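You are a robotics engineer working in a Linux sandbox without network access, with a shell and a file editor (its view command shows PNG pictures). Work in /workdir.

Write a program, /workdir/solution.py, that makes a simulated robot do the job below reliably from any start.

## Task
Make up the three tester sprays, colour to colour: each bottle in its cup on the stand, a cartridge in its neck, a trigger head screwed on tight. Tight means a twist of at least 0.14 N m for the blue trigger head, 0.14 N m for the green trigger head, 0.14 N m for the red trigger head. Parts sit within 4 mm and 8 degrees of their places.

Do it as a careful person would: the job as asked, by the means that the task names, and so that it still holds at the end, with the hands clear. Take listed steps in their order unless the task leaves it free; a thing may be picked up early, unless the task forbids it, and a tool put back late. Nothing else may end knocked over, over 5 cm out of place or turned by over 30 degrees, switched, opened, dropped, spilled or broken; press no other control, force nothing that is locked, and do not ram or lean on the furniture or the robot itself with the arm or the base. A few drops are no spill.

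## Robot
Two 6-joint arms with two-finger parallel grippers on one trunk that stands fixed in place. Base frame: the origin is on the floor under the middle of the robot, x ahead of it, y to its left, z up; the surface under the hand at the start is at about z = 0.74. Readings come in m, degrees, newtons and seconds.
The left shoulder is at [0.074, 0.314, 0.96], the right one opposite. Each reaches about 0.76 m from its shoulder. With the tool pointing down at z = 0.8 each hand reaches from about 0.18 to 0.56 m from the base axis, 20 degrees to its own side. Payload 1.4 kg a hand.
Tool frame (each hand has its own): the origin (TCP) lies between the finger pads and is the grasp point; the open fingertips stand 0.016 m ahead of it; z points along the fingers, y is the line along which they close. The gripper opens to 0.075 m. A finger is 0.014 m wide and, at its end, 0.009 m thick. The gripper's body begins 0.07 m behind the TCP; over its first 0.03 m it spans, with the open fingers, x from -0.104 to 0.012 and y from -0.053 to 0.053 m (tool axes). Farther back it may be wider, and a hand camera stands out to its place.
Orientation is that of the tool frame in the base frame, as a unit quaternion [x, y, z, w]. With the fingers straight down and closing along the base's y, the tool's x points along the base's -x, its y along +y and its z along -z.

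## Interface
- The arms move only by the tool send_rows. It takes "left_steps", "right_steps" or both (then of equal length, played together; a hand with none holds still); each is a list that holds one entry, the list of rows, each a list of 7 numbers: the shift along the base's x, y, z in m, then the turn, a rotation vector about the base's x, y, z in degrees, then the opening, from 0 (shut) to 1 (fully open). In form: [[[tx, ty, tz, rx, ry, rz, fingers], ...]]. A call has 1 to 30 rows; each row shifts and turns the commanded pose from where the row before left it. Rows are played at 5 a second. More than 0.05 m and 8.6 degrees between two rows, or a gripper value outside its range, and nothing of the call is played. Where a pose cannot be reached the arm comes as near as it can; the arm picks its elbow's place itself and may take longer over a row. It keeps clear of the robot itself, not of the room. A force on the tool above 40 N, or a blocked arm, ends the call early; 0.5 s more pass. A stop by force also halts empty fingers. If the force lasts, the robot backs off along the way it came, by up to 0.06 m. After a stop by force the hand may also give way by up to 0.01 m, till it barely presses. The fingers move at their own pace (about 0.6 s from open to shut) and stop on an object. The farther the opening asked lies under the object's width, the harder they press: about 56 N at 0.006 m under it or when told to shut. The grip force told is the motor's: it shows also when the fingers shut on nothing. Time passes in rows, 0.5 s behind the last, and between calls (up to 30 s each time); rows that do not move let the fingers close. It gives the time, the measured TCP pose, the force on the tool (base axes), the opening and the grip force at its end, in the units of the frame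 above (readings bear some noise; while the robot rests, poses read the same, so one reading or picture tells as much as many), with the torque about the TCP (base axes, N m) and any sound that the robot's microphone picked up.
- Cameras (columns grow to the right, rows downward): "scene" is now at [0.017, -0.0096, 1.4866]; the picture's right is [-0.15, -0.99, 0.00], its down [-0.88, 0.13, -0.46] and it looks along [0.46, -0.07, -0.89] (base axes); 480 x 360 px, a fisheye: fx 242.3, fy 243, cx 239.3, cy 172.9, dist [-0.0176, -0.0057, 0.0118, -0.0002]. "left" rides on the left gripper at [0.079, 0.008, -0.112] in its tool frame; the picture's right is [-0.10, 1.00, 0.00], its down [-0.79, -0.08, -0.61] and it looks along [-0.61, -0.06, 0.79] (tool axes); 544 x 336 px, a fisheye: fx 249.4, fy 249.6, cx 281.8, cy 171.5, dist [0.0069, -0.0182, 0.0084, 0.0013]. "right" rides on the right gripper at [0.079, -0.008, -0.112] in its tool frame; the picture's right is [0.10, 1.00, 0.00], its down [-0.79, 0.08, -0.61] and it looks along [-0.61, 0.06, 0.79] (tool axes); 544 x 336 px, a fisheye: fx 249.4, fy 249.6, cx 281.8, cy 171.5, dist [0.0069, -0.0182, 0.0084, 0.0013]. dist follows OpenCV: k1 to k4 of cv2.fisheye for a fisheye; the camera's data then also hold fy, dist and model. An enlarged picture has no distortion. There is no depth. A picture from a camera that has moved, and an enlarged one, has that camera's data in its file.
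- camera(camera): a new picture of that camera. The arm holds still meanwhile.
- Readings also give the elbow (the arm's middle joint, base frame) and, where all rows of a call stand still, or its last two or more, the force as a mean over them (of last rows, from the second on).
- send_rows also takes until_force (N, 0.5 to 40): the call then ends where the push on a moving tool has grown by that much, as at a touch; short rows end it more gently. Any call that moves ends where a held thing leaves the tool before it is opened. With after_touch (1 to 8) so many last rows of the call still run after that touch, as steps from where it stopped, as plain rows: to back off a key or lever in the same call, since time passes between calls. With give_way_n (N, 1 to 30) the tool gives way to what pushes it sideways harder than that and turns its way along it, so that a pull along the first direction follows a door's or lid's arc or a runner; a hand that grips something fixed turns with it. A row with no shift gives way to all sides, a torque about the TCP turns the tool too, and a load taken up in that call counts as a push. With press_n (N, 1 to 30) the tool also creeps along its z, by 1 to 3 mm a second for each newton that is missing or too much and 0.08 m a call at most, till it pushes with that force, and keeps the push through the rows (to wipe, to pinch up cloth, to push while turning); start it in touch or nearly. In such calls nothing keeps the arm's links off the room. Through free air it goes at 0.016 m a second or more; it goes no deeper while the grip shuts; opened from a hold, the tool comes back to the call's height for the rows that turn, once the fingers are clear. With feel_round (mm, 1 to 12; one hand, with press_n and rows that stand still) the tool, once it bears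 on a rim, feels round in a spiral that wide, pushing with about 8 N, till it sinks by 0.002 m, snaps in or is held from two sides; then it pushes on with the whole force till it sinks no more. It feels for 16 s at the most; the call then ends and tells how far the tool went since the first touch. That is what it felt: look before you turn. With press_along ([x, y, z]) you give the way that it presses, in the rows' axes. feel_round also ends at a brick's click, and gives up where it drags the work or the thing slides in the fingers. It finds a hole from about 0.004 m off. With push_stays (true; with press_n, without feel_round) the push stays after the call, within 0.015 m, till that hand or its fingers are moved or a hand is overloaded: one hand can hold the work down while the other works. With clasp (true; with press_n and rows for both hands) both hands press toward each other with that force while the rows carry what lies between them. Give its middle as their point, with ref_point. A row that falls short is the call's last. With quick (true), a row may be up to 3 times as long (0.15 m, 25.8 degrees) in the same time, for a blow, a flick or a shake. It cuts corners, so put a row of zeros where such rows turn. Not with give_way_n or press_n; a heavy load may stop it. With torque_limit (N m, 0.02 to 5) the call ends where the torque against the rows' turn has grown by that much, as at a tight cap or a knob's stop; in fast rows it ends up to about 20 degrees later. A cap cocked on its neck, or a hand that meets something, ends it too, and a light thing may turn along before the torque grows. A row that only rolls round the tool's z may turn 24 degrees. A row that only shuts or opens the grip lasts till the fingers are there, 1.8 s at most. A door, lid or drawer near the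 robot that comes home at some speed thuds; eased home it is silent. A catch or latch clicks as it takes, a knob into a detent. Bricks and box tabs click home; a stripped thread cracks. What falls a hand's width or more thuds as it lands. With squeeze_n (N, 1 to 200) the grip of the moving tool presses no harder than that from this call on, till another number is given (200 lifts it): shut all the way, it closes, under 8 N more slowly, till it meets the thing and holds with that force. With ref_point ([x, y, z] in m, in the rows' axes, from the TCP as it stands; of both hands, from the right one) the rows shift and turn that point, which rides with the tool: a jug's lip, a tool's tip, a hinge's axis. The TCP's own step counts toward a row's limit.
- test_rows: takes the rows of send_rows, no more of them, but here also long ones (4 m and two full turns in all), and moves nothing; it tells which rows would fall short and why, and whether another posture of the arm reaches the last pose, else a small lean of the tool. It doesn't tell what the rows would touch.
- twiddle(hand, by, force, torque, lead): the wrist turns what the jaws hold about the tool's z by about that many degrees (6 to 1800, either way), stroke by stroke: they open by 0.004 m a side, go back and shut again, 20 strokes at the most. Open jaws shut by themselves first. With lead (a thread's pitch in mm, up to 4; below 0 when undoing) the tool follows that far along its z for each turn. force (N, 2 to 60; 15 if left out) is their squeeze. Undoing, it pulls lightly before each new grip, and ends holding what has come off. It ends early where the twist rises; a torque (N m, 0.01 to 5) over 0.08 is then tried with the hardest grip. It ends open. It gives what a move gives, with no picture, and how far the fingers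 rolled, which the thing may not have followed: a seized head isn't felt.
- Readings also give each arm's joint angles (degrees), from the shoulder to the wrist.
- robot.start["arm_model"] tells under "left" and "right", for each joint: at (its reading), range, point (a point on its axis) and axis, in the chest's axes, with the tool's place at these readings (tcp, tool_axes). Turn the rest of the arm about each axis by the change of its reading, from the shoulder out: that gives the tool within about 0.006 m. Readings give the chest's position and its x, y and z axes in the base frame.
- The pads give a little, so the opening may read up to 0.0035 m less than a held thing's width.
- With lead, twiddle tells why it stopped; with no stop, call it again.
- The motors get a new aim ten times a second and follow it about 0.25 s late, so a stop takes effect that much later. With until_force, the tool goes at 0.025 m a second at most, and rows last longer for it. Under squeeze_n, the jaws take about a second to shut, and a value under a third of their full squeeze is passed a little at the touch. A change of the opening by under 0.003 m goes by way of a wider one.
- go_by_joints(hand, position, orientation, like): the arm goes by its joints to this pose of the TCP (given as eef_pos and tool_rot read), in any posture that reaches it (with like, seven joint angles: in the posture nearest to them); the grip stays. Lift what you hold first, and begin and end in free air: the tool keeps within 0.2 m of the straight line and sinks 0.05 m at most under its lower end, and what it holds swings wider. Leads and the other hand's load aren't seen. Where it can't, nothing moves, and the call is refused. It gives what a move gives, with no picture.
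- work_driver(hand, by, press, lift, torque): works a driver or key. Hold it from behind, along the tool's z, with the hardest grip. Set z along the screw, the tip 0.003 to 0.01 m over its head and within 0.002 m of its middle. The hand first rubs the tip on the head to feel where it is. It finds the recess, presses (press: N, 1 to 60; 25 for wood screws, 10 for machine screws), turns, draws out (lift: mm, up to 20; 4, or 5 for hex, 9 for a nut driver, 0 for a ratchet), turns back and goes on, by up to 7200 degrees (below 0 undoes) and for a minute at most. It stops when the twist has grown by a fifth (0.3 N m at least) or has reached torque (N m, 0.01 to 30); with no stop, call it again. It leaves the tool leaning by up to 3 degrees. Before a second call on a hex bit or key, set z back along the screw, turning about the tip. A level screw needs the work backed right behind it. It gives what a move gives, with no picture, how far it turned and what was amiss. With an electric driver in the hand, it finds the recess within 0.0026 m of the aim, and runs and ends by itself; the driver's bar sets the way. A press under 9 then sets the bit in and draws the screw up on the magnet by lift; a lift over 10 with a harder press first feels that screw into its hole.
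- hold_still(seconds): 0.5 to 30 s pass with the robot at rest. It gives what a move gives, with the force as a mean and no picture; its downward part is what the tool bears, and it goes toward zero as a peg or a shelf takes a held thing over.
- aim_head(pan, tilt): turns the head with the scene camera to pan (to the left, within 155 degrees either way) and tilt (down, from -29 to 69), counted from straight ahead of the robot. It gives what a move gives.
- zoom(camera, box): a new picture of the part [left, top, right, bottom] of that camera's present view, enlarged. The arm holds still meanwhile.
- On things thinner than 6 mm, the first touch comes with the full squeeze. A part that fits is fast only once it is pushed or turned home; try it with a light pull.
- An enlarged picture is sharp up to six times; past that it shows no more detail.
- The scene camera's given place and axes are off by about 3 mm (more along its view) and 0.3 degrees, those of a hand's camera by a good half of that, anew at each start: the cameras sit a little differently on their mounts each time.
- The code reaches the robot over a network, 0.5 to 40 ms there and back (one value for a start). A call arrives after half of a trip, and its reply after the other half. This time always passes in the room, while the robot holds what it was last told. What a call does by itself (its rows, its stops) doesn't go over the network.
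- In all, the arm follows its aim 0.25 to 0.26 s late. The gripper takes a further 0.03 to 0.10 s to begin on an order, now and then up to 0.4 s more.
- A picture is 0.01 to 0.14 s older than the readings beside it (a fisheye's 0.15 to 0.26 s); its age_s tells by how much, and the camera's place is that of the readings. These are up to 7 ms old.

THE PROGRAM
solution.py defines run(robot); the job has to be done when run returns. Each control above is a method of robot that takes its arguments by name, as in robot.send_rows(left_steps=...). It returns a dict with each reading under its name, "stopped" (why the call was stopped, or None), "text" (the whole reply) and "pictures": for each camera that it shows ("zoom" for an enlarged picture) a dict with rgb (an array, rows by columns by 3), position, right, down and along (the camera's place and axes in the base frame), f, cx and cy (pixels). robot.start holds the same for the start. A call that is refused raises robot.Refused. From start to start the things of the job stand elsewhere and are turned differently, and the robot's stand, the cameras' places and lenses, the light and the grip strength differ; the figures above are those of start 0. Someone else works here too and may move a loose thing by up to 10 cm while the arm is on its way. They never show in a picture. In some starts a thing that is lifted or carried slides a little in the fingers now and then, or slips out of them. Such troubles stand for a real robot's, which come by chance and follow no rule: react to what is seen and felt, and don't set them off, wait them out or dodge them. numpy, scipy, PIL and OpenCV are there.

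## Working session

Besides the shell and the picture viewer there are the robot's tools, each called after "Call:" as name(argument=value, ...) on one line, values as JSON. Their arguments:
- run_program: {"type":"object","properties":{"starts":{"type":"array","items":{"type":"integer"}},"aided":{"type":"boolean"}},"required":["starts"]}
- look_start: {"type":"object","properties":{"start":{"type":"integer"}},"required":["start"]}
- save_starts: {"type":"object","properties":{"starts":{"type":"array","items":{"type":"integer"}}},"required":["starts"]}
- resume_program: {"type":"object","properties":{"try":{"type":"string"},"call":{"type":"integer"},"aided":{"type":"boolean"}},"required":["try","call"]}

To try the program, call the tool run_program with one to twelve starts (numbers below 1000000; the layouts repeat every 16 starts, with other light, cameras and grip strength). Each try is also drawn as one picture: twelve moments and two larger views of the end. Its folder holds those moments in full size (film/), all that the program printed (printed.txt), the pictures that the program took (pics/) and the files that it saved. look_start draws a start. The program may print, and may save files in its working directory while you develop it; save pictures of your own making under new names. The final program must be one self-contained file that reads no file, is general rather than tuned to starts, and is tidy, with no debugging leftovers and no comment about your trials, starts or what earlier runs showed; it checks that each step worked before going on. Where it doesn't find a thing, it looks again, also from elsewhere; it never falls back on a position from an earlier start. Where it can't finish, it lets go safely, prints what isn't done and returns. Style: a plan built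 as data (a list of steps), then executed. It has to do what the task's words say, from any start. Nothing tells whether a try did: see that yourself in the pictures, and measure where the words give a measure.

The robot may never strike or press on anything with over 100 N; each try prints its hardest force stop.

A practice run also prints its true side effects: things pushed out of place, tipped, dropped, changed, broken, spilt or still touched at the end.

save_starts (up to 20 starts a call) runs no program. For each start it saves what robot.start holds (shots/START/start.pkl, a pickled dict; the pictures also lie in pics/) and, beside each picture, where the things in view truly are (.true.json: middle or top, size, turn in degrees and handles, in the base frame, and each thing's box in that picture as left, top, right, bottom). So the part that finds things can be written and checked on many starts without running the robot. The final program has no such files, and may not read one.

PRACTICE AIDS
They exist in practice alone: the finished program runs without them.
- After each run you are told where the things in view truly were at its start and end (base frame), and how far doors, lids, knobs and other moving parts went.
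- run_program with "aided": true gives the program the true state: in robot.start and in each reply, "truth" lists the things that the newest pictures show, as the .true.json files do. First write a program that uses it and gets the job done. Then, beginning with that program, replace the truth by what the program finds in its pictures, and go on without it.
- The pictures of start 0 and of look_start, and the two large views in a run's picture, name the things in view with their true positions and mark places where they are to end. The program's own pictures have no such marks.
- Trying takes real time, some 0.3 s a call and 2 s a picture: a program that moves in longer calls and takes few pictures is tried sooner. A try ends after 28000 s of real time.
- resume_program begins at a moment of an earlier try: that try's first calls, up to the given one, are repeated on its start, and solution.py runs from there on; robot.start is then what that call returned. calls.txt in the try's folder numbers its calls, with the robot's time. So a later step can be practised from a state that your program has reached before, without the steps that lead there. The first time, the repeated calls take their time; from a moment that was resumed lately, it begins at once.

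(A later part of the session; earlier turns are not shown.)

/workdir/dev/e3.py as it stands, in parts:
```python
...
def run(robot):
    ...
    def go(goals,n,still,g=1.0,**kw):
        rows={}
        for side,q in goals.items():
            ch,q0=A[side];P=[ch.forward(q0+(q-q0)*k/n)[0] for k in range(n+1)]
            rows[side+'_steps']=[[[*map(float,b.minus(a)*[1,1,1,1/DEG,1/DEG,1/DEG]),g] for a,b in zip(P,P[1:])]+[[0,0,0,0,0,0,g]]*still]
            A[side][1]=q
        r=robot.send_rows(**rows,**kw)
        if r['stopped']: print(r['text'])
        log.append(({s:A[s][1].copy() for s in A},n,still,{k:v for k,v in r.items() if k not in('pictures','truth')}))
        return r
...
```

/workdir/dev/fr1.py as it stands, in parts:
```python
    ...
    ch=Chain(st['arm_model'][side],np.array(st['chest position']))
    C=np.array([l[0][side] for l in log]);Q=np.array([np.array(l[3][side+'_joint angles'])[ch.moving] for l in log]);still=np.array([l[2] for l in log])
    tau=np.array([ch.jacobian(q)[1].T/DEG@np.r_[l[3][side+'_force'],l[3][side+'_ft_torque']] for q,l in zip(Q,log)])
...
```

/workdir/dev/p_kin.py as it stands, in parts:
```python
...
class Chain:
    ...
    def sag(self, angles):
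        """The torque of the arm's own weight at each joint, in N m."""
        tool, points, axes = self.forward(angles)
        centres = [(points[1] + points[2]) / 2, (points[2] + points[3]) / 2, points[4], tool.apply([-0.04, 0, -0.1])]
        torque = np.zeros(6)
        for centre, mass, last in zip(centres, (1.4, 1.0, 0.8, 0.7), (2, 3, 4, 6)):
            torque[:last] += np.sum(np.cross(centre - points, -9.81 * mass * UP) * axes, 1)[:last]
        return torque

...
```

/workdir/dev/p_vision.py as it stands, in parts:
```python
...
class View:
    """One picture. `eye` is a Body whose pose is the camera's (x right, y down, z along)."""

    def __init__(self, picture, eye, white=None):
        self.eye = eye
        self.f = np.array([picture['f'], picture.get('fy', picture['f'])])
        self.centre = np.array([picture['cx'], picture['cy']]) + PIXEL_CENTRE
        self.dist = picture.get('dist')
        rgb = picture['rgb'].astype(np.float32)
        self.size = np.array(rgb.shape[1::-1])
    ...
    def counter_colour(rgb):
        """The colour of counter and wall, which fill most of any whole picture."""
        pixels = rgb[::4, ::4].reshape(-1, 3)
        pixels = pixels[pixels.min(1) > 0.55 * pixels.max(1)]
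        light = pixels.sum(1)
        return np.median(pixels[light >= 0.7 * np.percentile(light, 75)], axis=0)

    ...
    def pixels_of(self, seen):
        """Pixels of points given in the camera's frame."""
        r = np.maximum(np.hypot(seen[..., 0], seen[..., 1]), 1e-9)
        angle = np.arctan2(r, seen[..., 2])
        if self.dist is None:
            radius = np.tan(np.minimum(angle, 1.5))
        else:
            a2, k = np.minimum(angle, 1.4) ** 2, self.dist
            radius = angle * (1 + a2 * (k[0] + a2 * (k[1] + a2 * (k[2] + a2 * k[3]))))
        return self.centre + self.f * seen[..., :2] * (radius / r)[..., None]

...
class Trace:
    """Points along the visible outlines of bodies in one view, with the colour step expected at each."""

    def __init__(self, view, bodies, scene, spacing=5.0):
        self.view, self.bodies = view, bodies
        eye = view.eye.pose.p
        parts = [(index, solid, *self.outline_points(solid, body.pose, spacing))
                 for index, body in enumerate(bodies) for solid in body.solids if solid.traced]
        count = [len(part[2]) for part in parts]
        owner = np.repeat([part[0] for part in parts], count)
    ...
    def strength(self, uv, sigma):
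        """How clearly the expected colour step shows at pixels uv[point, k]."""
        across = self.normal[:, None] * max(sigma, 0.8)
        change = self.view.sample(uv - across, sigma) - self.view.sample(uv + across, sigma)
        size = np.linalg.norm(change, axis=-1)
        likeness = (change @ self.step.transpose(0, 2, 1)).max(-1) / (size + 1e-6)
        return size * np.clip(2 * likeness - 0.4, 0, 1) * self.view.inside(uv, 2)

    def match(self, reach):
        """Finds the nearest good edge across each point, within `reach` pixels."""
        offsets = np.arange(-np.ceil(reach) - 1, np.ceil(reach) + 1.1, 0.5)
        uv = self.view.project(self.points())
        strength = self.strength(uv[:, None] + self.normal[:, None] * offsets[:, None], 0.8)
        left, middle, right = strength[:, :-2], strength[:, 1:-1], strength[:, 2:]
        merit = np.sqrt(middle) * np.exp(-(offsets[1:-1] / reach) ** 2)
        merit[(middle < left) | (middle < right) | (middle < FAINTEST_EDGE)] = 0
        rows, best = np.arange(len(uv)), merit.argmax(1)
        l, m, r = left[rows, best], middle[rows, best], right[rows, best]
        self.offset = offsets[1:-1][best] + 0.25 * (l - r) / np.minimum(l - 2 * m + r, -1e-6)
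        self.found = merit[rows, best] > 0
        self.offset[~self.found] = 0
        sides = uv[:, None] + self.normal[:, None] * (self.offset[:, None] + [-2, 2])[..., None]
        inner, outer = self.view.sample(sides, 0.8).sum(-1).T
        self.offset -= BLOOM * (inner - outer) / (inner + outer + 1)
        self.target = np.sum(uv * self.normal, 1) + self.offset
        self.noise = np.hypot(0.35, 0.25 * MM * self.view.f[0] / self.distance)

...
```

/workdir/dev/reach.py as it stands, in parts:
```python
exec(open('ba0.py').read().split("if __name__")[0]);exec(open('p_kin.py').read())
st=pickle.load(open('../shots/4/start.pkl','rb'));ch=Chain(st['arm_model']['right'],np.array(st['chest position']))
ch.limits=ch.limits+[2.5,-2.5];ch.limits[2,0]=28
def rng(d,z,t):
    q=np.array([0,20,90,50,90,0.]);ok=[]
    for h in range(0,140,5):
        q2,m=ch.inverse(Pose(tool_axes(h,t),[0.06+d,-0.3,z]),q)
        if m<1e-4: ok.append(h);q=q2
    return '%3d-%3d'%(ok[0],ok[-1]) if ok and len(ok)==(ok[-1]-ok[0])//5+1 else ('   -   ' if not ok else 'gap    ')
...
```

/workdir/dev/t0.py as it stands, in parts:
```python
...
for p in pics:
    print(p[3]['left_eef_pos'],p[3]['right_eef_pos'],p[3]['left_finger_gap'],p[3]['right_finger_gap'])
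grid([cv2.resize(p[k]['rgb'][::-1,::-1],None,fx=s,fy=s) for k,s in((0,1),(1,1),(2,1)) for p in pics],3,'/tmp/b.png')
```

View /tmp/b.png

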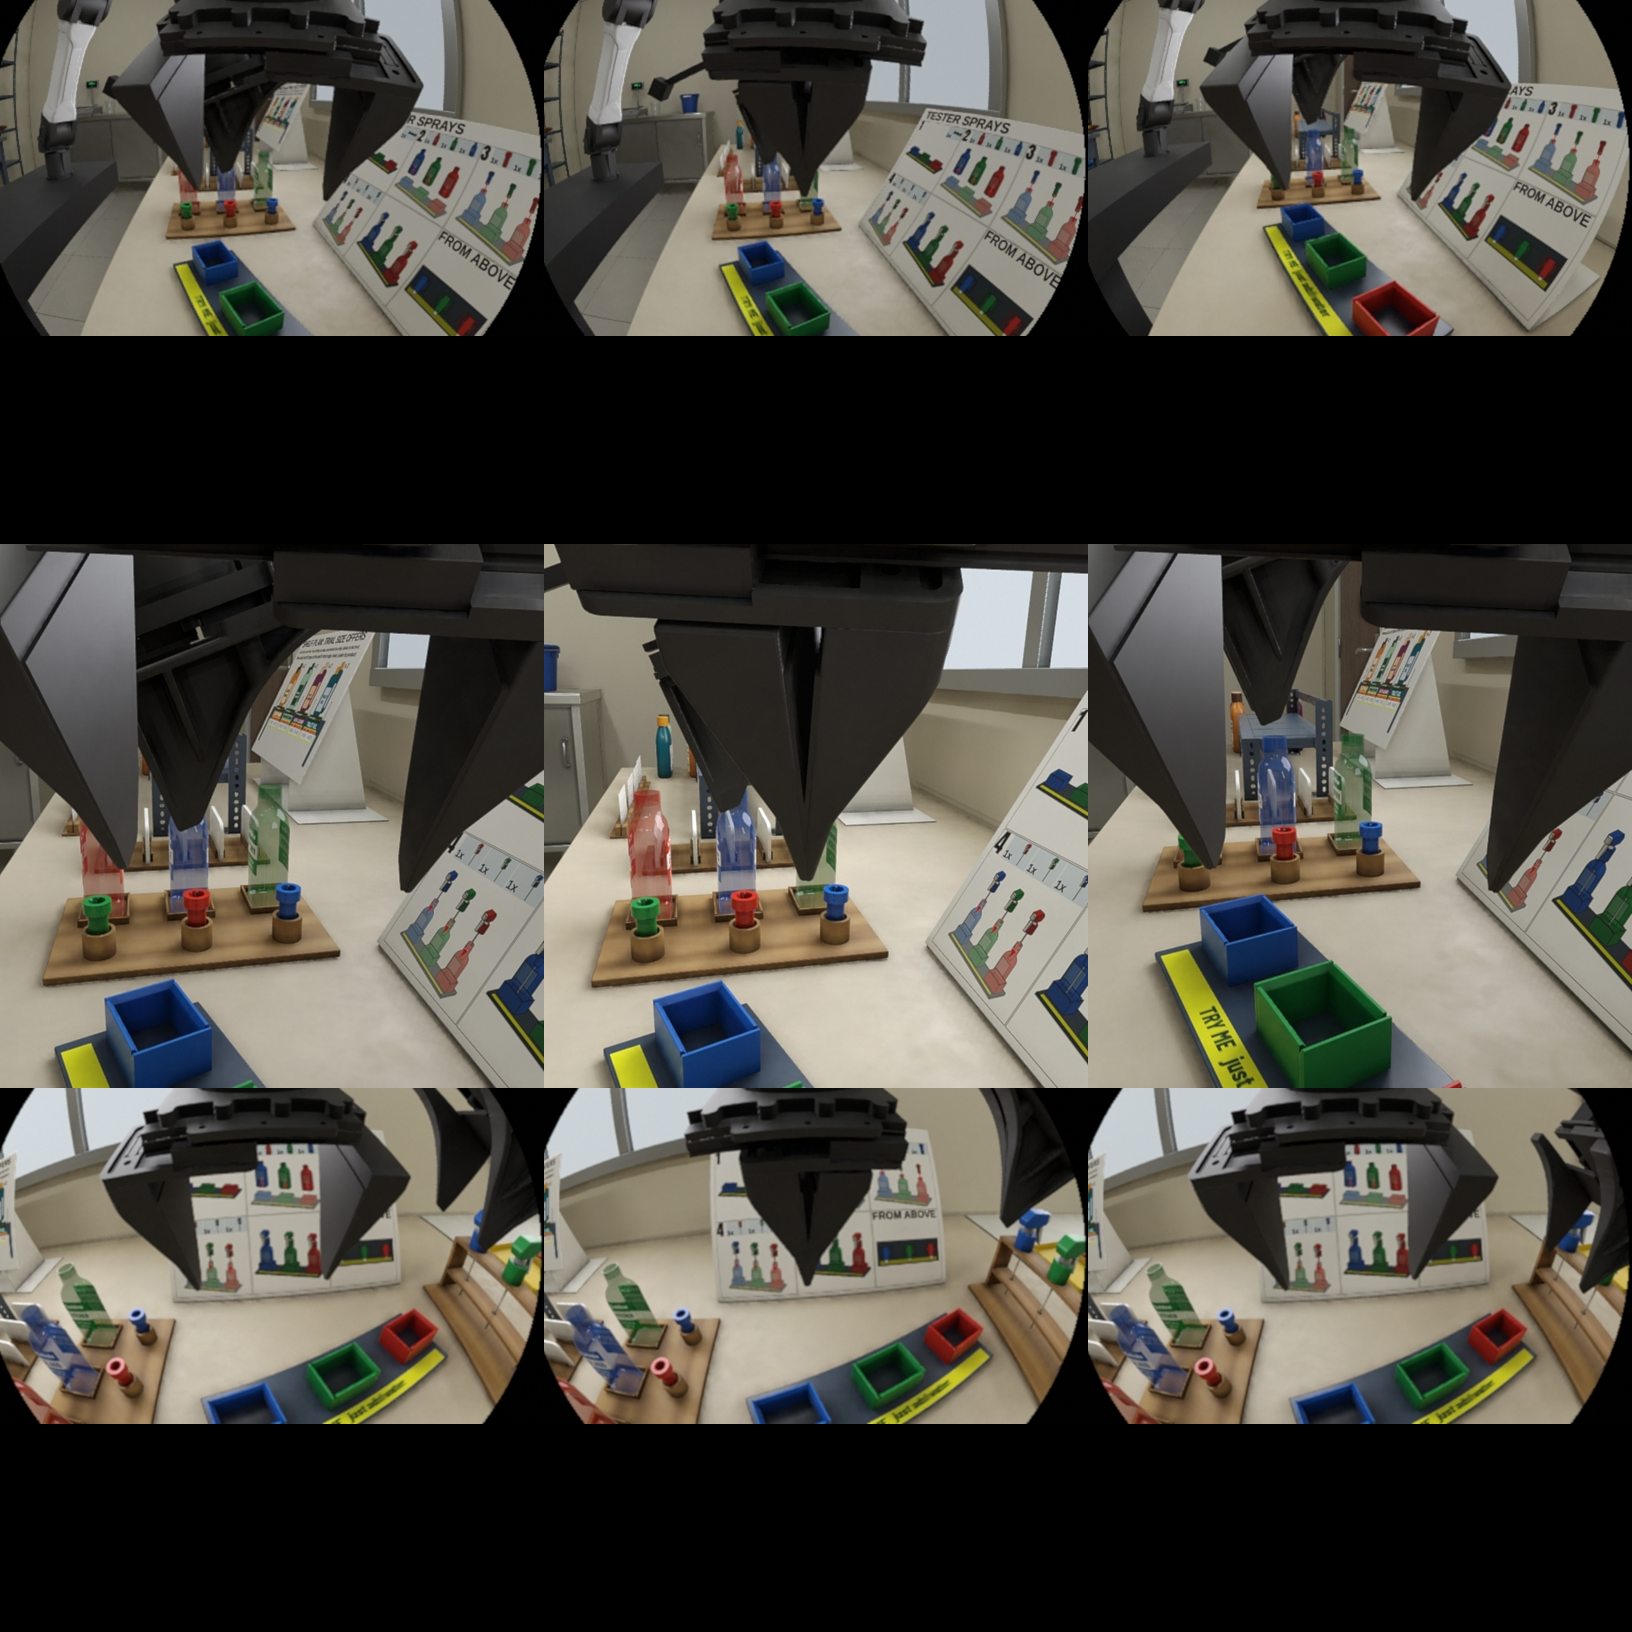

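```bash
mkdir -p /workdir/src && cd /workdir/src && cat > a_geom.py <<'E'
"""Makes up three tester sprays: bottles into cups, cartridges into necks, trigger heads screwed on.

Known shapes are fitted to the edges in the pictures. One Gaussian belief holds the errors of all
things, cameras and arms together, so every look also calibrates the arm that takes it.
"""
import itertools

import cv2
import numpy as np
from scipy.linalg import block_diag
from scipy.spatial import ConvexHull
from scipy.spatial.transform import Rotation

MM = 0.001
DEG = np.pi / 180
UP = np.array([0.0, 0.0, 1.0])
COUNTER = 0.74
COLOURS = ('blue', 'green', 'red')


class Trouble(Exception):
    """A step did not work as it should."""


# ---------------------------------------------------------------- poses

def unit(v):
    return v / np.maximum(np.linalg.norm(v, axis=-1, keepdims=True), 1e-12)


def rot(vector):
    return Rotation.from_rotvec(vector).as_matrix()


def rot_z(degrees):
    return rot(UP * degrees * DEG)


def rotvec(matrix):
    return Rotation.from_matrix(matrix).as_rotvec()


def wrap(degrees, period=360.0):
    return (degrees + period / 2) % period - period / 2


def bearing(vector):
    return np.arctan2(vector[1], vector[0]) / DEG


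def mm(x=0.0, y=0.0, z=0.0):
    return np.array([x, y, z], float) * MM


def spread(shift, turn):
    """Six standard deviations, from mm and degrees (one number for all axes, or three)."""
    return np.r_[np.ones(3) * shift * MM, np.ones(3) * turn * DEG]


def lever(arm):
    """Turns a small motion (shift, turn) of one point into that of the point `arm` farther on."""
    matrix = np.eye(6)
    matrix[:3, 3:] = np.cross(np.eye(3), arm).T
    return matrix


class Pose:
    """A rigid placement: rotation matrix R and position p."""

    def __init__(self, R=None, p=(0, 0, 0)):
        self.R = np.eye(3) if R is None else np.array(R, float)
        self.p = np.array(p, float)

    def __matmul__(self, other):
        return Pose(self.R @ other.R, self.R @ other.p + self.p)

    def inv(self):
        return Pose(self.R.T, -self.R.T @ self.p)

    def apply(self, points):
        return np.asarray(points, float) @ self.R.T + self.p

    def moved(self, step):
        """Shifted by step[:3] and turned about its own origin by step[3:], in the outer axes."""
        step = np.asarray(step, float)
        return Pose(rot(step[3:]) @ self.R if len(step) > 3 else self.R, self.p + step[:3])

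    def raised(self, millimetres):
        return self.moved(mm(z=millimetres))

    def minus(self, other):
        return np.r_[self.p - other.p, rotvec(self.R @ other.R.T)]

    def turned(self, degrees, about):
        """Turned about the vertical through the point `about`."""
        return Pose(rot_z(degrees) @ self.R, rot_z(degrees) @ (self.p - about) + about)

    def line_to(self, goal, stride, turn=4.0):
        """Poses on the straight way to `goal`, at most `stride` mm and `turn` degrees apart."""
        step = goal.minus(self)
        count = int(max(np.linalg.norm(step[:3]) / MM / stride, np.linalg.norm(step[3:]) / DEG / turn)) + 1
        return [self.moved(step * (k + 1) / count) for k in range(count)]

    @property
    def yaw(self):
        return bearing([self.R[0, 0] + self.R[1, 1], self.R[1, 0] - self.R[0, 1]])

    @property
    def lean(self):
        return np.arccos(np.clip(self.R[2, 2], -1, 1)) / DEG


def upright(p, yaw=0.0):
    return Pose(rot_z(yaw), p)


def tool_axes(heading, tilt):
    """Fingers leaning `tilt` degrees from straight down toward `heading`, closing level."""
    return rot_z(heading) @ rot([0, (180 - tilt) * DEG, 0])


E
cat > b_shapes.py <<'E'
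# ---------------------------------------------------------------- shapes, in mm

RGB = {
    'counter': (180, 170, 150), 'wood': (140, 105, 65), 'plate': (55, 60, 70), 'yellow': (190, 190, 30),
    'red': (165, 35, 30), 'green': (30, 105, 45), 'blue': (35, 70, 150), 'white': (190, 188, 182),
    'clear red': (165, 65, 65), 'clear green': (65, 120, 70), 'clear blue': (70, 90, 160), 'robot': (40, 40, 40),
}
SHEEN = {'red': 110, 'green': 90, 'blue': 110}

CUP_RIM = 31.7
BOTTLE_TOP = 136.0
FLANGE = 41.5
CARTRIDGE_TOP = 53.0
COLLAR_TOP = 29.4
HEAD_TOP = 67.0
TUBE = 98.0

SLOTS = {  # kind of part: the fixture that it stands on, and its three places there
    'cup': ('stand', [(x, 5.9, 9) for x in (-118, 0, 118)]),
    'bottle': ('board', [(-38, y, 8) for y in (-90, 0, 90)]),
    'cartridge': ('board', [(50, y, 8) for y in (-90, 0, 90)]),
    'head': ('rack', [(0, y, 112) for y in (-90, 0, 90)]),
}


class Solid:
    """A convex solid of one colour. Only traced solids are fitted; the others merely hide things."""

    def __init__(self, corners, colour, traced=True):
        self.corners = np.asarray(corners, float) * MM
        self.colour, self.traced, self.clear = colour, traced, colour.startswith('clear')
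        hull = ConvexHull(self.corners)
        _, first, face = np.unique(hull.equations.round(6) + 0.0, axis=0, return_index=True, return_inverse=True)
        self.planes, face = hull.equations[first], face.ravel()
        self.edges = np.array([
            (*np.delete(hull.simplices[a], k), face[a], face[b])
            for a in range(len(face)) for k, b in enumerate(hull.neighbors[a]) if a < b and face[a] != face[b]])
        self.centre = (self.corners.min(0) + self.corners.max(0)) / 2
        self.radius = np.linalg.norm(self.corners - self.centre, axis=1).max()

    def outline(self, eye):
        """Edges between faces that look toward the eye and faces that look away."""
        front = self.planes[:, :3] @ eye + self.planes[:, 3] > 0
        return self.edges[front[self.edges[:, 2]] != front[self.edges[:, 3]], :2]

    def distance(self, points):
        return (points @ self.planes[:, :3].T + self.planes[:, 3]).max(-1)

    def depth(self, eye, rays):
        """Distance along each unit ray to the solid, inf where it misses."""
        depth = np.full(len(rays), np.inf)
        to_centre = self.centre - eye
        near = to_centre @ to_centre - np.maximum(rays @ to_centre, 0) ** 2 < self.radius ** 2
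        if near.any():
            slope = rays[near] @ self.planes[:, :3].T
            t = -(self.planes[:, :3] @ eye + self.planes[:, 3]) / np.where(np.abs(slope) < 1e-12, 1e-12, slope)
            enter = np.where(slope < 0, t, -np.inf).max(1)
            leave = np.where(slope >= 0, t, np.inf).min(1)
            depth[near] = np.where((enter < leave) & (enter > 0), enter, np.inf)
        return depth


def box(x, y, z, at=(0, 0)):
    """Corners of a box; each of x, y, z is a range or a half width."""
    x, y, z = (side if isinstance(side, tuple) else (-side, side) for side in (x, y, z))
    return [(at[0] + a, at[1] + b, c) for a in x for b in y for c in z]


def ring(radius, z, at=(0, 0), flats=(0, 0)):
    """Corners of a circle, drawn out to a rounded rectangle by `flats`."""
    angles = (np.arange(28) + 0.5) * 2 * np.pi / 28
    way = np.c_[np.cos(angles), np.sin(angles)]
    return [(*point, z) for point in at + radius * way + np.sign(way) * flats]


def drum(radius, low, high, at=(0, 0)):
    return ring(radius, low, at) + ring(radius, high, at)


def slab(profile, half_width, bevel):
    """Corners of an (x, z) profile drawn out along y, with bevelled edges."""
    profile = np.array(profile, float)
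    normal = unit(np.roll(profile, -1, 0) - profile)[:, ::-1] * [1, -1]
    normal *= np.sign(np.sum(normal * (profile.mean(0) - profile)))
    before = np.roll(normal, 1, 0)
    inner = profile + bevel * (normal + before) / (1 + np.sum(normal * before, 1))[:, None]
    layers = [(inner - bevel * normal, half_width - bevel), (inner - bevel * before, half_width - bevel),
              (inner, half_width)]
    return [(x, y, z) for outline, half in layers for x, z in outline for y in (-half, half)]


def fixture_shape(name):
    if name == 'stand':
        return [Solid(box(160, 55, (0, 9)), 'plate'), Solid(box(150, (-51.1, -31.4), (9, 9.2)), 'yellow')]
    if name == 'board':
        holders = [drum(15, 8, 32, slot[:2]) for slot in SLOTS['cartridge'][1]]
        frames = [box(35, 27, (8, 17), slot[:2]) for slot in SLOTS['bottle'][1]]
        return [Solid(corners, 'wood') for corners in [box(85, 135, (0, 8))] + holders + frames]
    shelves = [box(21.9, 135.6, (top - 5.9, top)) for top in (48.5, 112)]
    posts = [box(21.9, 4, (8, 112), (0, y)) for y in (-131.6, 131.6)]
    return [Solid(corners, 'wood') for corners in [box(60, 140, (0, 7.7))] + shelves + posts]


def part_shape(kind, colour):
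    if kind == 'cup':
        wall = [(0, 0), (0, CUP_RIM), (2.4, CUP_RIM), (4.65, CUP_RIM - 7), (4.65, 0)]
        ends = [[(s * (33.3 - d), y, z) for d, z in wall for y in (-25.7, 25.7)] for s in (-1, 1)]
        sides = [[(x, s * (25.7 - d), z) for d, z in wall for x in (-33.3, 33.3)] for s in (-1, 1)]
        return [Solid(corners, colour) for corners in ends + sides]
    if kind == 'bottle':
        belly = ring(11, 0, flats=(15.9, 8.2)) + ring(11, 95.6, flats=(15.9, 8.2)) + ring(14.5, 115.8)
        return [Solid(corners, 'clear ' + colour) for corners in (belly, drum(13.2, 115.8, BOTTLE_TOP))]
    if kind == 'cartridge':
        return [Solid(drum(12.3, FLANGE, CARTRIDGE_TOP), colour), Solid(drum(9.5, 0, FLANGE), colour)]
    collar = drum(17.2, 0, COLLAR_TOP) + drum(18, 1, COLLAR_TOP - 1)
    body = [(-24.2, 48.6), (-24.2, 53.7), (-9.4, HEAD_TOP), (36, HEAD_TOP), (36, 49.3), (11.9, 40.6), (-19.5, 40.6)]
    trigger = [(x, y, z) for x, z in ((24, 42), (33, 42), (39, 15), (36, 15)) for y in (-5, 5)]
    white = [drum(9, COLLAR_TOP, 40.6), box((36, 47), 7, (49, 63)), trigger, drum(2, -TUBE, 0)]
    return [Solid(collar, colour), Solid(slab(body, 11.8, 1.6), colour)] + [Solid(c, 'white', False) for c in white]


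def hand_shape(gap):
    """What the gripper hides in a picture, in its tool frame."""
    finger = [(9, -2, 19), (-9, -2, 19), (0, 9, 19), (15, -2, -72), (15, 34, -72), (-85, -2, -72), (-85, 34, -72)]
    fingers = [[(x, side * (gap / 2 + y), z) for x, y, z in finger] for side in (-1, 1)]
    return [Solid(corners, 'robot', False) for corners in fingers + [box((-106, 22), 75, (-200, -66))]]


def hand_balls(gap):
    """Balls (x, y, z, radius) that cover fingers, gripper and camera, in the tool frame and in m."""
    finger = [(0, 4, 9, 7), (-4, 7, -8, 11), (-10, 10, -26, 17), (-20, 14, -50, 24), (-55, 14, -55, 22)]
    balls = [(x, side * (gap / 2 + y), z, r) for x, y, z, r in finger for side in (-1, 1)]
    balls += [(x, y, -88, 25) for x in (-10, -45, -85) for y in (-38, 0, 38)]
    return np.array(balls + [(-44, 0, -135, 50), (30, 0, -122, 12), (52, 0, -118, 12), (82, 0, -116, 22)]) * MM


E
cat > c_belief.py <<'E'
# ---------------------------------------------------------------- what is believed about places

class Body:
    """Solids that move together. `local` is their pose on the `anchor` that they ride on, if any."""

    def __init__(self, name, solids=(), local=None, anchor=None):
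        self.name, self.solids, self.local, self.anchor = name, solids, local or Pose(), anchor
        self.slots = None

    @property
    def pose(self):
        return self.local if self.anchor is None else self.anchor.pose @ self.local

    def rides_on(self, other):
        return self is other or (self.anchor is not None and self.anchor.rides_on(other))

    def twist(self):
        """The body's motion, taken at the base origin, for a unit of each of its own errors."""
        axes = np.eye(3) if self.anchor is None else self.anchor.pose.R
        return lever(-self.pose.p) @ block_diag(axes, axes)

    @property
    def state(self):
        return self.local

    @state.setter
    def state(self, state):
        self.local = state

    def nudge(self, step):
        self.local = self.local.moved(step)


class Belief:
    """One Gaussian over the errors of all bodies."""

    def __init__(self):
        self.bodies, self.cov = [], np.zeros((0, 0))

    def add(self, body, deviations):
        body.slots = np.arange(len(self.cov), len(self.cov) + len(deviations))
        self.bodies.append(body)
        self.cov = block_diag(self.cov, np.diag(np.square(deviations)))
        return body

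    def twist(self, body):
        twist = np.zeros((6, len(self.cov)))
        while body is not None:
            twist[:, body.slots] = body.twist()
            body = body.anchor
        return twist

    def doubt(self, body, other, point):
        """How errors move `body` against `other` at `point`, and the covariance of that motion."""
        twist = lever(point) @ (self.twist(body) - self.twist(other))
        return twist, twist @ self.cov @ twist.T

    def nudge(self, step):
        for body in self.bodies:
            body.nudge(step[body.slots])

    def fade(self, slots, keep, deviations):
        """Keeps only the share `keep` of what is known about these errors."""
        self.cov[slots] *= np.reshape(keep, (-1, 1))
        self.cov[:, slots] *= keep
        self.cov[slots, slots] += (1 - np.square(keep)) * np.square(deviations)

    def loosen(self, body, deviations, pivot=None):
        """The body may have moved by so much, turning about `pivot` (in its anchor's frame)."""
        matrix = lever(np.zeros(3) if pivot is None else body.local.p - pivot)
        self.cov[np.ix_(body.slots, body.slots)] += matrix @ np.diag(np.square(deviations)) @ matrix.T

    def put(self, body, anchor, local, deviations, pivot=None):
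        body.anchor, body.local = anchor, local
        self.fade(body.slots, 0.0, 0.0)
        self.loosen(body, deviations, pivot)

    def save(self):
        return self.cov.copy(), [(body.anchor, body.state) for body in self.bodies]

    def restore(self, saved):
        self.cov = saved[0].copy()
        for body, (anchor, state) in zip(self.bodies, saved[1]):
            body.anchor, body.state = anchor, state


E
cat > d_vision.py <<'E'
# ---------------------------------------------------------------- fitting shapes to pictures

PIXEL_CENTRE = -0.35
LENS_RIM = 1.05
BLOOM = 0.9
FAINTEST_EDGE = 8.0
EDGE_REDUNDANCY = 8.0


def camera_pose(picture):
    axes = np.c_[picture['right'], picture['down'], picture['along']]
    return Pose(Rotation.from_matrix(axes).as_matrix(), picture['position'])


class View:
    """One picture. `eye` is a Body whose pose is the camera's (x right, y down, z along)."""

    def __init__(self, picture, eye, white=None):
        self.eye = eye
        self.f = np.array([picture['f'], picture.get('fy', picture['f'])])
        self.centre = np.array([picture['cx'], picture['cy']]) + PIXEL_CENTRE
        self.dist = picture.get('dist')
        rgb = picture['rgb'].astype(np.float32)
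        self.size = np.array(rgb.shape[1::-1])
        self.white = self.counter_colour(rgb) if white is None else white
        self.rgb = rgb * (np.float32(RGB['counter']) / self.white)
        self.blurs = {}

    @staticmethod
    def counter_colour(rgb):
        """The colour of counter and wall, which fill most of any whole picture."""
        pixels = rgb[::4, ::4].reshape(-1, 3)
        pixels = pixels[pixels.min(1) >= 0.55 * pixels.max(1)]
        light = pixels.sum(1)
        return np.maximum(np.median(pixels[light >= 0.7 * np.percentile(light, 75)], axis=0), 1)

    def pixels_of(self, seen):
        """Pixels of points given in the camera's frame."""
        r = np.maximum(np.hypot(seen[..., 0], seen[..., 1]), 1e-9)
        angle = np.arctan2(r, seen[..., 2])
        if self.dist is None:
            radius = np.tan(np.minimum(angle, 1.5))
        else:
            a2, k = np.minimum(angle, 1.4) ** 2, self.dist
            radius = angle * (1 + a2 * (k[0] + a2 * (k[1] + a2 * (k[2] + a2 * k[3]))))
        return self.centre + self.f * seen[..., :2] * (radius / r)[..., None]

    def project(self, points):
        return self.pixels_of(self.eye.pose.inv().apply(points))

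    def inside(self, uv, margin=3):
        ok = np.all((uv > margin) & (uv < self.size - 1 - margin), axis=-1)
        if self.dist is not None:
            ok &= np.linalg.norm((uv - self.centre) / self.f, axis=-1) < LENS_RIM
        return ok

    def sample(self, uv, sigma):
        if sigma not in self.blurs:
            self.blurs[sigma] = cv2.GaussianBlur(self.rgb, (0, 0), sigma)
        flat = uv.reshape(-1, uv.shape[-2], 2).astype(np.float32)
        colours = cv2.remap(self.blurs[sigma], flat[..., 0], flat[..., 1], cv2.INTER_LINEAR,
                            borderMode=cv2.BORDER_REPLICATE)
        return colours.reshape(*uv.shape[:-1], 3)

    def likeness(self, points, colour):
        """How much the picture has this colour (0 to 1) where it shows each point."""
        def tint(rgb):
            change = np.log((np.asarray(rgb) + 12.0) / (np.array(RGB['counter']) + 12.0))
            return change - 0.7 * change.mean(-1, keepdims=True)

        uv = self.project(points)
        seen, wanted = tint(self.sample(uv, 0.6)), tint(RGB[colour])
        hue = np.clip((unit(seen) @ unit(wanted) - 0.8) / 0.13, 0, 1)
        return hue * np.clip(2 * (seen @ wanted) / (wanted @ wanted) - 0.3, 0, 1) * self.inside(uv)


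def cast(bodies, eye, rays):
    """Depth and colour of the first opaque solid on each ray, and depth of the first clear one."""
    depth, colour = np.full(len(rays), np.inf), np.full(len(rays), 'counter', object)
    veil = np.full(len(rays), np.inf)
    for body in bodies:
        pose = body.pose
        local_eye, local_rays = pose.inv().apply(eye), rays @ pose.R
        for solid in body.solids:
            d = solid.depth(local_eye, local_rays)
            if solid.clear:
                veil = np.minimum(veil, d)
            else:
                colour[d < depth] = solid.colour
                depth = np.minimum(depth, d)
    return depth, colour, veil


class Trace:
    """Points along the visible outlines of bodies in one view, with the colour step expected at each."""

    def __init__(self, view, bodies, scene, spacing=5.0):
        self.view, self.bodies = view, bodies
        eye = view.eye.pose.p
        solids = [(index, solid) for index, body in enumerate(bodies) for solid in body.solids if solid.traced]
        marks = [self.outline_points(solid, bodies[index].pose, spacing) for index, solid in solids]
        source = np.repeat(np.arange(len(solids)), [len(mark) for mark in marks])
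        marks = np.concatenate(marks)
        shown = view.inside(view.project(marks[:, 1]))
        source, (local, point, along, out) = source[shown], marks[shown].transpose(1, 0, 2)
        colour = np.array([solid.colour for _, solid in solids], object)[source]
        clear = np.array([solid.clear for _, solid in solids])[source]
        distance = np.linalg.norm(point - eye, axis=1)
        nudge = out * np.clip(2.0 * distance / view.f[0], 0.4 * MM, 2 * MM)[:, None]
        depth_in, seen_in, veil_in = cast(scene, eye, unit(point - 0.5 * nudge - eye))
        depth_out, seen_out, veil_out = cast(scene, eye, unit(point + nudge - eye))
        near = distance - 4 * MM
        keep = (np.minimum(depth_out, veil_out) > near) & (seen_out != colour) & (seen_out != 'robot')
        keep &= np.where(clear, (depth_in > near) & (veil_out >= depth_out), (seen_in == colour) & (veil_in > near))
        self.owner = np.array([index for index, _ in solids])[source][keep]
        self.source = source[keep]  # DEV
        self.local, self.noise = local[keep], np.hypot(0.35, 0.25 * MM * view.f[0] / distance[keep])
        step = [np.subtract(RGB[a], RGB[b]) + SHEEN.get(a, 0) * np.array([[0], [0.5], [1]])
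                for a, b in zip(colour[keep], seen_out[keep])]
        self.step = unit(np.reshape(step, (-1, 3, 3)))
        point, along, out = point[keep], along[keep], out[keep]
        uv = view.project(point)
        self.normal = unit(view.project(point + along * 1e-4) - uv)[:, ::-1] * [1, -1]
        self.normal *= np.sign(np.sum(self.normal * (view.project(point + out * 1e-4) - uv), 1))[:, None]
        self.found, self.target = np.zeros(len(uv), bool), np.zeros(len(uv))

    def outline_points(self, solid, pose, spacing):
        """For each point: its place on the body and in the room, the way along the outline and out of it."""
        eye = pose.inv().apply(self.view.eye.pose.p)
        a, b = solid.corners[solid.outline(eye).T]
        gap = max(1.2 * MM, spacing * np.linalg.norm(solid.centre - eye) / self.view.f[0])
        length = np.linalg.norm(np.cross(b - a, unit(a - eye)), axis=1)
        marks = np.arange(gap / 2, length.sum(), gap)
        edge = np.minimum(np.searchsorted(np.cumsum(length), marks), len(length) - 1)
        share = (np.cumsum(length)[edge] - marks) / length[edge]
        local = a[edge] + (b - a)[edge] * share[:, None]
        along = unit(b - a)[edge]
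        out = unit(np.cross(along, local - eye))
        out *= np.sign(np.sum(out * (local - solid.corners.mean(0)), 1))[:, None]
        return np.stack([local, pose.apply(local), along @ pose.R.T, out @ pose.R.T], 1)

    def points(self):
        points = np.zeros_like(self.local)
        for index, body in enumerate(self.bodies):
            points[self.owner == index] = body.pose.apply(self.local[self.owner == index])
        return points

    def strength(self, uv, sigma):
        """How clearly the expected colour step shows at pixels uv[point, k]."""
        across = self.normal[:, None] * sigma
        change = self.view.sample(uv - across, sigma) - self.view.sample(uv + across, sigma)
        size = np.linalg.norm(change, axis=-1)
        likeness = (change @ self.step.transpose(0, 2, 1)).max(-1) / (size + 1e-6)
        return size * np.clip(2 * likeness - 0.4, 0, 1) * self.view.inside(uv, 2)

    def scores(self, steps, pivot, sigma):
        """How well the points would meet edges after each trial step (shift, and turn about `pivot`)."""
        points, to_camera, scores = self.points() - pivot, self.view.eye.pose.inv(), []
        for chunk in np.array_split(steps, 1 + len(steps) * len(points) // 200000):
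            moved = (points @ rot(chunk[:, 3:]).transpose(0, 2, 1)).transpose(1, 0, 2) + pivot + chunk[:, :3]
            strength = self.strength(self.view.pixels_of(to_camera.apply(moved)), sigma)
            scores.append(np.mean(strength / (strength + 25), 0))
        return np.concatenate(scores)

    def match(self, reach):
        """Finds the nearest good edge across each point, within `reach` pixels."""
        offsets = np.arange(-np.ceil(reach) - 1, np.ceil(reach) + 1.1, 0.5)
        uv = self.view.project(self.points())
        strength = self.strength(uv[:, None] + self.normal[:, None] * offsets[:, None], 0.8)
        left, middle, right = strength[:, :-2], strength[:, 1:-1], strength[:, 2:]
        merit = np.sqrt(middle) * np.exp(-(offsets[1:-1] / reach) ** 2)
        merit[(middle < left) | (middle < right) | (middle < FAINTEST_EDGE)] = 0
        rows, best = np.arange(len(uv)), merit.argmax(1)
        left, middle, right = left[rows, best], middle[rows, best], right[rows, best]
        self.found = merit[rows, best] > 0
        offset = self.found * (offsets[1:-1][best] + (left - right) / np.minimum(left - 2 * middle + right, -1e-6) / 4)
        sides = uv[:, None] + self.normal[:, None] * (offset[:, None] + [-2, 2])[..., None]
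        inner, outer = self.view.sample(sides, 0.8).sum(-1).T
        self.target = np.sum(uv * self.normal, 1) + offset - BLOOM * (inner - outer) / (inner + outer + 1)

    def linearise(self):
        """Each point's miss in pixels, and how it changes with its body's motion at the base origin."""
        points = self.points()
        across = np.sum(self.view.project(points + 1e-5 * np.eye(4)[:, None, 1:]) * self.normal, -1)
        slope = ((across[1:] - across[0]) / 1e-5).T
        return self.target - across[0], np.c_[slope, np.cross(points, slope)]

    def hits(self, bodies):
        """For each outline point of these bodies, whether it lies on an edge."""
        chosen = np.array([body in bodies for body in self.bodies])[self.owner]
        return (self.found & (np.abs(self.linearise()[0]) < 0.5 + 2 * self.noise))[chosen]


def agreement(traces, *bodies):
    """The share of the bodies' outlines that lies on edges; 0 where too little of them shows."""
    hits = np.concatenate([trace.hits(bodies) for trace in traces] + [[]])
    return hits.mean() if len(hits) >= 12 else 0.0


def search(belief, views, bodies, scene):
    """Coarsely aligns bodies that move together, by trying out poses that the belief allows."""
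    traces = [trace for trace in (Trace(view, bodies, scene, 9.0) for view in views) if len(trace.local) >= 6]
    step = np.zeros(len(belief.cov))
    if not traces:
        return step
    pivot = traces[0].points().mean(0)
    twist, cov = belief.doubt(bodies[0], traces[0].view.eye, pivot)
    slope = traces[0].linearise()[1] @ lever(-pivot)
    pixels = np.sqrt(np.mean(np.sum(slope @ cov * slope, 1)))
    if pixels < 2:
        return step
    root = np.linalg.cholesky(cov + 1e-14 * np.eye(6))
    random = np.random.default_rng(0)
    best, width = np.zeros((1, 6)), 1.3
    for count in (int(np.clip(30 * pixels ** 2, 600, 6000)), 1200, 800, 500):
        draws = np.r_[best, best[random.integers(len(best), size=count)] + width * random.normal(size=(count, 6))]
        sigma = float(np.clip(np.round(pixels * width / 4), 1, 4))
        scores = np.average([trace.scores(draws @ root.T, pivot, sigma) for trace in traces], 0,
                            [len(trace.local) for trace in traces])
        best = draws[np.argsort(0.002 * np.sum(draws ** 2, 1) - scores)[:max(3, count // 150)]]
        width /= 2.5
    step = belief.cov @ twist.T @ np.linalg.solve(root.T, best[0])
    belief.nudge(step)
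    return step


def fit(belief, views, bodies, scene, groups, reaches=(6, 4, 3, 2)):
    """Updates the belief till the outlines of `bodies` agree with the pictures; `groups` are searched for first."""
    moved = sum(search(belief, views, group, scene) for group in groups) + np.zeros(len(belief.cov))
    for reach in reaches:
        traces = [trace for trace in (Trace(view, bodies, scene) for view in views) if len(trace.local)]
        for trace in traces:
            trace.match(reach * (trace.view.f[0] / 250) ** 0.5)
        for tolerance in (2 * reach, reach, reach / 2):
            twists = np.array([belief.twist(body) for body in bodies])
            normal, pull = np.zeros_like(belief.cov), np.zeros(len(belief.cov))
            for trace in traces:
                miss, slope = trace.linearise()
                jacobian = np.einsum('nk,nkj->nj', slope, (twists - belief.twist(trace.view.eye))[trace.owner])
                weight = trace.found / (1 + (miss / trace.noise / max(1.5, tolerance)) ** 2) ** 2
                weight /= trace.noise ** 2 * EDGE_REDUNDANCY
                normal += jacobian.T @ (jacobian * weight[:, None])
                pull += jacobian.T @ (miss * weight)
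            gain = np.eye(len(pull)) + belief.cov @ normal
            step = np.linalg.solve(gain, belief.cov @ pull - moved)
            belief.nudge(step)
            moved += step
    cov = np.linalg.solve(gain, belief.cov)
    belief.cov = (cov + cov.T) / 2
    return traces


def find_fixture(view, name):
    """The likeliest poses of a fixture anywhere on the counter, by its colours and those of its parts."""
    cell = 0.008
    xs, ys = np.arange(0.05, 0.95, cell), np.arange(-0.9, 0.9, cell)
    grid = np.stack(np.meshgrid(xs, ys, [COUNTER], indexing='ij'), -1)[:, :, 0]
    marks = [([solid.colour], [solid.centre + (corner - solid.centre) * [0.8, 0.8, 1] for corner in solid.corners[1::2]])
             for solid in fixture_shape(name)[:3] if len(solid.corners) == 8]
    for kind, (fixture, slots) in SLOTS.items():
        if fixture == name:
            shapes = [part_shape(kind, colour) for colour in COLOURS]
            marks += [([shape[0].colour for shape in shapes],
                       [mm(*slot) + solid.centre for solid in shapes[0] if solid.traced]) for slot in slots]
    yaws = np.arange(-180, 180, 6)
    scores = np.zeros((len(yaws), len(xs), len(ys)), np.float32)
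    for colours, points in marks:
        for point in points:
            seen = np.max([view.likeness(grid + UP * point[2], colour) for colour in colours], 0).astype(np.float32)
            for score, yaw in zip(scores, yaws):
                x, y, _ = rot_z(yaw) @ point / cell
                score += cv2.warpAffine(seen, np.float32([[1, 0, -y], [0, 1, -x]]), seen.shape[::-1]) / len(points)
    poses = []
    for _ in range(3):
        k, i, j = np.unravel_index(scores.argmax(), scores.shape)
        poses.append(upright(grid[i, j], yaws[k]))
        scores[np.abs(wrap(yaws - yaws[k])) < 40, max(i - 4, 0):i + 5, max(j - 4, 0):j + 5] = 0
    return poses


E
cat > e_arm.py <<'E'
# ---------------------------------------------------------------- the arms

JOINT_LAG = np.array([[-0.45, -1.5, -1.25, -1.2, -1.05, -0.85], [0.45, 1.1, 0.8, 1.2, 1.05, 0.85]])
JOINT_PLAY = np.array([0.3, 0.15, 0.15, 0.25, 0.3, 0.3])
JOINTS = np.arange(6)
FULL_GAP = 75.0


class Chain:
    """One arm's six joints on the chest, from the robot's own description. Angles are rows of six, in degrees."""

    def __init__(self, model):
        self.moving = [k for k, (low, high) in enumerate(model['range']) if high > low]
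        self.at, self.limits = np.array(model['at'])[self.moving], np.array(model['range'])[self.moving].T
        self.points, self.axes = np.array(model['point'])[self.moving], unit(np.array(model['axis'])[self.moving])
        self.tool = Pose(Rotation.from_matrix(np.array(model['tool_axes']).T).as_matrix(), model['tcp'])

    def forward(self, angles):
        """For each row of angles: the tool's axes and position, and a point and the axis of each joint."""
        turns = rot((self.axes * ((angles - self.at) * DEG)[..., None]).reshape(-1, 3)).reshape(-1, 6, 3, 3)
        R, p = np.tile(np.eye(3), (len(turns), 1, 1)), np.zeros((len(turns), 3))
        points, axes = np.zeros((2, len(turns), 6, 3))
        for k in JOINTS:
            points[:, k], axes[:, k] = R @ self.points[k] + p, R @ self.axes[k]
            R = R @ turns[:, k]
            p = points[:, k] - R @ self.points[k]
        return R @ self.tool.R, R @ self.tool.p + p, points, axes

    def pose(self, angles):
        R, p, _, _ = self.forward(angles)
        return Pose(R[0], p[0])

    def jacobian(self, angles):
        R, p, points, axes = self.forward(angles)
        return R, p, np.concatenate([np.cross(axes, p[:, None] - points), axes], 2).transpose(0, 2, 1) * DEG

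    def sag(self, angles):
        """The torque of the arm's own weight at each joint, in N m."""
        R, p, points, axes = self.forward(angles)
        centres = [points[:, 1:3].mean(1), points[:, 2:4].mean(1), points[:, 4], p + R @ mm(-40, 0, -100)]
        torque = np.zeros((len(p), 6))
        for centre, mass, last in zip(centres, (1.4, 1.0, 0.8, 0.7), (2, 3, 4, 6)):
            torque[:, :last] += np.sum(np.cross(centre[:, None] - points, -9.81 * mass * UP) * axes, 2)[:, :last]
        return torque.reshape(np.shape(angles))

    def inverse(self, goals, seed=None):
        """Joint angles for each tool pose, and whether they reach it."""
        goal_R, goal_p = np.array([goal.R for goal in goals]), np.array([goal.p for goal in goals])
        angles = np.tile([0.0, 15, 95, 35, 90, 0] if seed is None else seed, (len(goals), 1))
        weight = np.array([1, 1, 1, 0.15, 0.15, 0.15])
        for _ in range(40):
            R, p, jacobian = self.jacobian(angles)
            miss = np.c_[goal_p - p, rotvec(goal_R @ R.transpose(0, 2, 1))] * weight
            if np.abs(miss).max() < 1e-6:
                break
            jacobian = jacobian * weight[:, None]
            across = jacobian.transpose(0, 2, 1)
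            step = np.linalg.solve(across @ jacobian + 1e-9 * np.eye(6), across @ miss[..., None])[..., 0]
            angles = angles + step / np.maximum(1, np.abs(step).max(1, keepdims=True) / 15)
            angles = np.clip(angles, self.limits[0] - [0, 0, 0, 30, 0, 30], self.limits[1] + [0, 0, 0, 30, 0, 30])
        return angles, np.abs(miss).max(1) < 1e-4

    def room(self, angles):
        """How many degrees the joints are from their limits and the elbow from being straight or folded."""
        low, high = self.limits.copy()
        low[2], high[2], low[4], high[4] = 22, 135, 12, 168
        return np.minimum(angles - low, high - angles).min(-1)


class Arm(Body):
    """An arm as a Body: its pose is where the tool truly is.

    The true joint angles differ from the read ones by an offset, by sagging and by passing play;
    the read ones trail the commanded ones by the lag of friction.
    """

    def __init__(self, robot, side, belief):
        self.robot, self.side, self.belief = robot, side, belief
        self.chain = Chain(robot.start['arm_model'][side])
        self.chest = Pose(p=np.round(robot.start['chest position'], 3))
        foot = belief.add(Body(side + ' foot', local=self.chest), spread(12, 0.3))
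        super().__init__(side, anchor=foot)
        belief.add(self, np.r_[np.full(6, 2.5), [0.01, 0.15, 0.15, 0.6, 0.6, 0.6], JOINT_PLAY])
        self.errors = np.zeros((3, 6))
        self.take_reading(robot.start)
        self.aim, self.sent, self.turning = self.angles, self.angles, self.angles
        self.way, self.lag, self.opening = np.ones(6), JOINT_LAG.copy(), self.gap
        picture = robot.start['pictures'][side]
        self.mount = (self.chest @ self.chain.tool).inv() @ camera_pose(picture)
        self.eye = belief.add(Body(side, local=self.mount, anchor=self), spread(1.5, 0.2))
        self.held = None

    def twist(self):
        _, p, jacobian = self.chain.jacobian(self.true_angles(self.angles))
        foot = self.anchor.pose
        twist = lever(-foot.apply(p[0])) @ block_diag(foot.R, foot.R) @ jacobian[0]
        return np.c_[twist, twist * self.chain.sag(self.angles), twist]

    @property
    def state(self):
        return self.errors

    @state.setter
    def state(self, errors):
        self.errors = errors
        self.local = self.chain.pose(self.true_angles(self.angles))

    def nudge(self, step):
        self.state = self.errors + step.reshape(3, 6)

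    def true_angles(self, angles):
        return angles + self.errors[0] + self.errors[1] * self.chain.sag(angles) + self.errors[2]

    def read_angles(self, poses):
        """The angles to be read when the tool is truly at each pose, and the room that they leave."""
        to_foot = self.anchor.pose.inv()
        true, reached = self.chain.inverse([to_foot @ pose for pose in poses])
        angles = 2 * true - self.true_angles(true)
        angles += true - self.true_angles(angles)
        return angles, np.where(reached, self.chain.room(angles), -90.0)

    @property
    def aimed(self):
        """Where the tool was last sent."""
        return self.anchor.pose @ self.chain.pose(self.true_angles(self.aim))

    def take_reading(self, reply):
        self.reply = reply
        angles = np.array(reply[self.side + '_joint angles'])[self.chain.moving]
        _, p, jacobian = self.chain.jacobian(angles)
        miss = reply[self.side + '_eef_pos'] - self.chest.p - p[0]
        self.angles = angles + np.linalg.lstsq(jacobian[0, :3], miss, rcond=None)[0]
        self.gap = reply[self.side + '_finger_gap'] / MM
        self.solids, self.state = hand_shape(self.gap), self.errors

    def take_picture_reading(self, picture):
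        tool = self.chest.inv() @ camera_pose(picture) @ self.mount.inv()
        self.angles = self.chain.inverse([tool], self.angles)[0][0]
        self.state = self.errors

    def rows_for(self, path):
        """Rows that lead the joints through these angles, each commanded ahead by its lag."""
        rows = []
        for angles in path:
            self.way = np.where((angles - self.turning) * self.way < -0.12, -self.way, self.way)
            self.turning = self.way * np.maximum(self.turning * self.way, angles * self.way)
            command = np.clip(angles + self.lag[(self.way > 0) * 1, JOINTS], *(self.chain.limits + [[0.3], [-0.3]]))
            poses = [self.chain.pose(self.sent)]
            poses += poses[0].line_to(self.chain.pose(command), 45, 8)
            rows += [b.minus(a) / np.repeat([1, DEG], 3) for a, b in zip(poses, poses[1:])]
            self.aim, self.sent = angles, command
        return rows

    def send(self, rows):
        rows = [[*map(float, row), float(np.clip(self.opening / FULL_GAP, 0, 1))] for row in rows]
        for first in range(0, len(rows), 30):
            reply = self.robot.send_rows(**{self.side + '_steps': [rows[first:first + 30]]})
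            self.take_reading(reply)
            if reply['stopped']:
                self.aim, self.sent, self.turning = self.angles, self.angles, self.angles
                raise Trouble(f"the {self.side} arm stopped: {reply['stopped']}")

    def plan(self, poses):
        keep = np.exp(-np.abs(self.read_angles(poses[-1:])[0][0] - self.aim) / 25)
        self.belief.fade(self.slots[12:], keep, JOINT_PLAY)
        self.state = self.errors * [np.ones(6), np.ones(6), keep]
        path, room = self.read_angles(poses)
        if room.min() < min(0, self.chain.room(self.aim) - 1):
            raise Trouble(f'the {self.side} arm cannot reach {poses[room.argmin()].p.round(3)}')
        return path

    def follow(self, poses, rest=2):
        self.send(self.rows_for(self.plan(poses)) + [np.zeros(6)] * rest)

    def line(self, *goals, stride=25):
        """Goes straight through these poses."""
        starts = (self.aimed,) + goals
        self.follow([pose for a, b in zip(starts, goals) for pose in a.line_to(b, stride)])

    def home_in(self, goal, point=None, within=0.5, onward=-UP):
        """Comes to rest exactly at a near pose, with every joint already under way as it must go `onward`."""
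        point = goal.inv().apply(goal.p if point is None else point)
        angles = self.plan([goal])[0]
        change = self.read_angles([goal.moved(onward * 10 * MM)])[0][0] - angles
        way = np.where(np.abs(change) > 0.3, np.sign(change), 1.0)
        run_up = change + way * np.maximum(1.0 - np.abs(change), 0)
        for _ in range(4):
            path = [(self.aim + angles - run_up) / 2] + [angles - run_up * share for share in (1, 1, 0.6, 0.25, 0)]
            self.send(self.rows_for(path) + [np.zeros(6)] * 3)
            side = (self.way > 0) * 1
            lag = self.lag[side, JOINTS] + 0.9 * (self.aim - self.angles)
            if np.linalg.norm(self.pose.apply(point) - goal.apply(point)) < within * MM:
                break
            self.lag[side, JOINTS] = np.clip(lag, JOINT_LAG[side, JOINTS] - 1, JOINT_LAG[side, JOINTS] + 1)

    def grip(self, opening):
        """Moves the fingers to this gap in mm and tells the gap that they reach."""
        self.opening = opening
        self.send([np.zeros(6)] * 3)
        return self.gap

    def clearance(self, poses, obstacles, opening=None, balls=None):
        """For each tool pose, how far the hand (or these balls in its frame) keeps from the obstacles, in mm."""
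        balls = hand_balls(self.opening if opening is None else opening) if balls is None else balls
        centres = np.array([pose.apply(balls[:, :3]) for pose in poses])
        distance = centres[..., 2] - COUNTER
        for body in obstacles:
            local = body.pose.inv().apply(centres)
            for solid in body.solids:
                distance = np.minimum(distance, solid.distance(local))
        return (distance - balls[:, 3]).min(1) / MM


E
```

```text
(no output)
```

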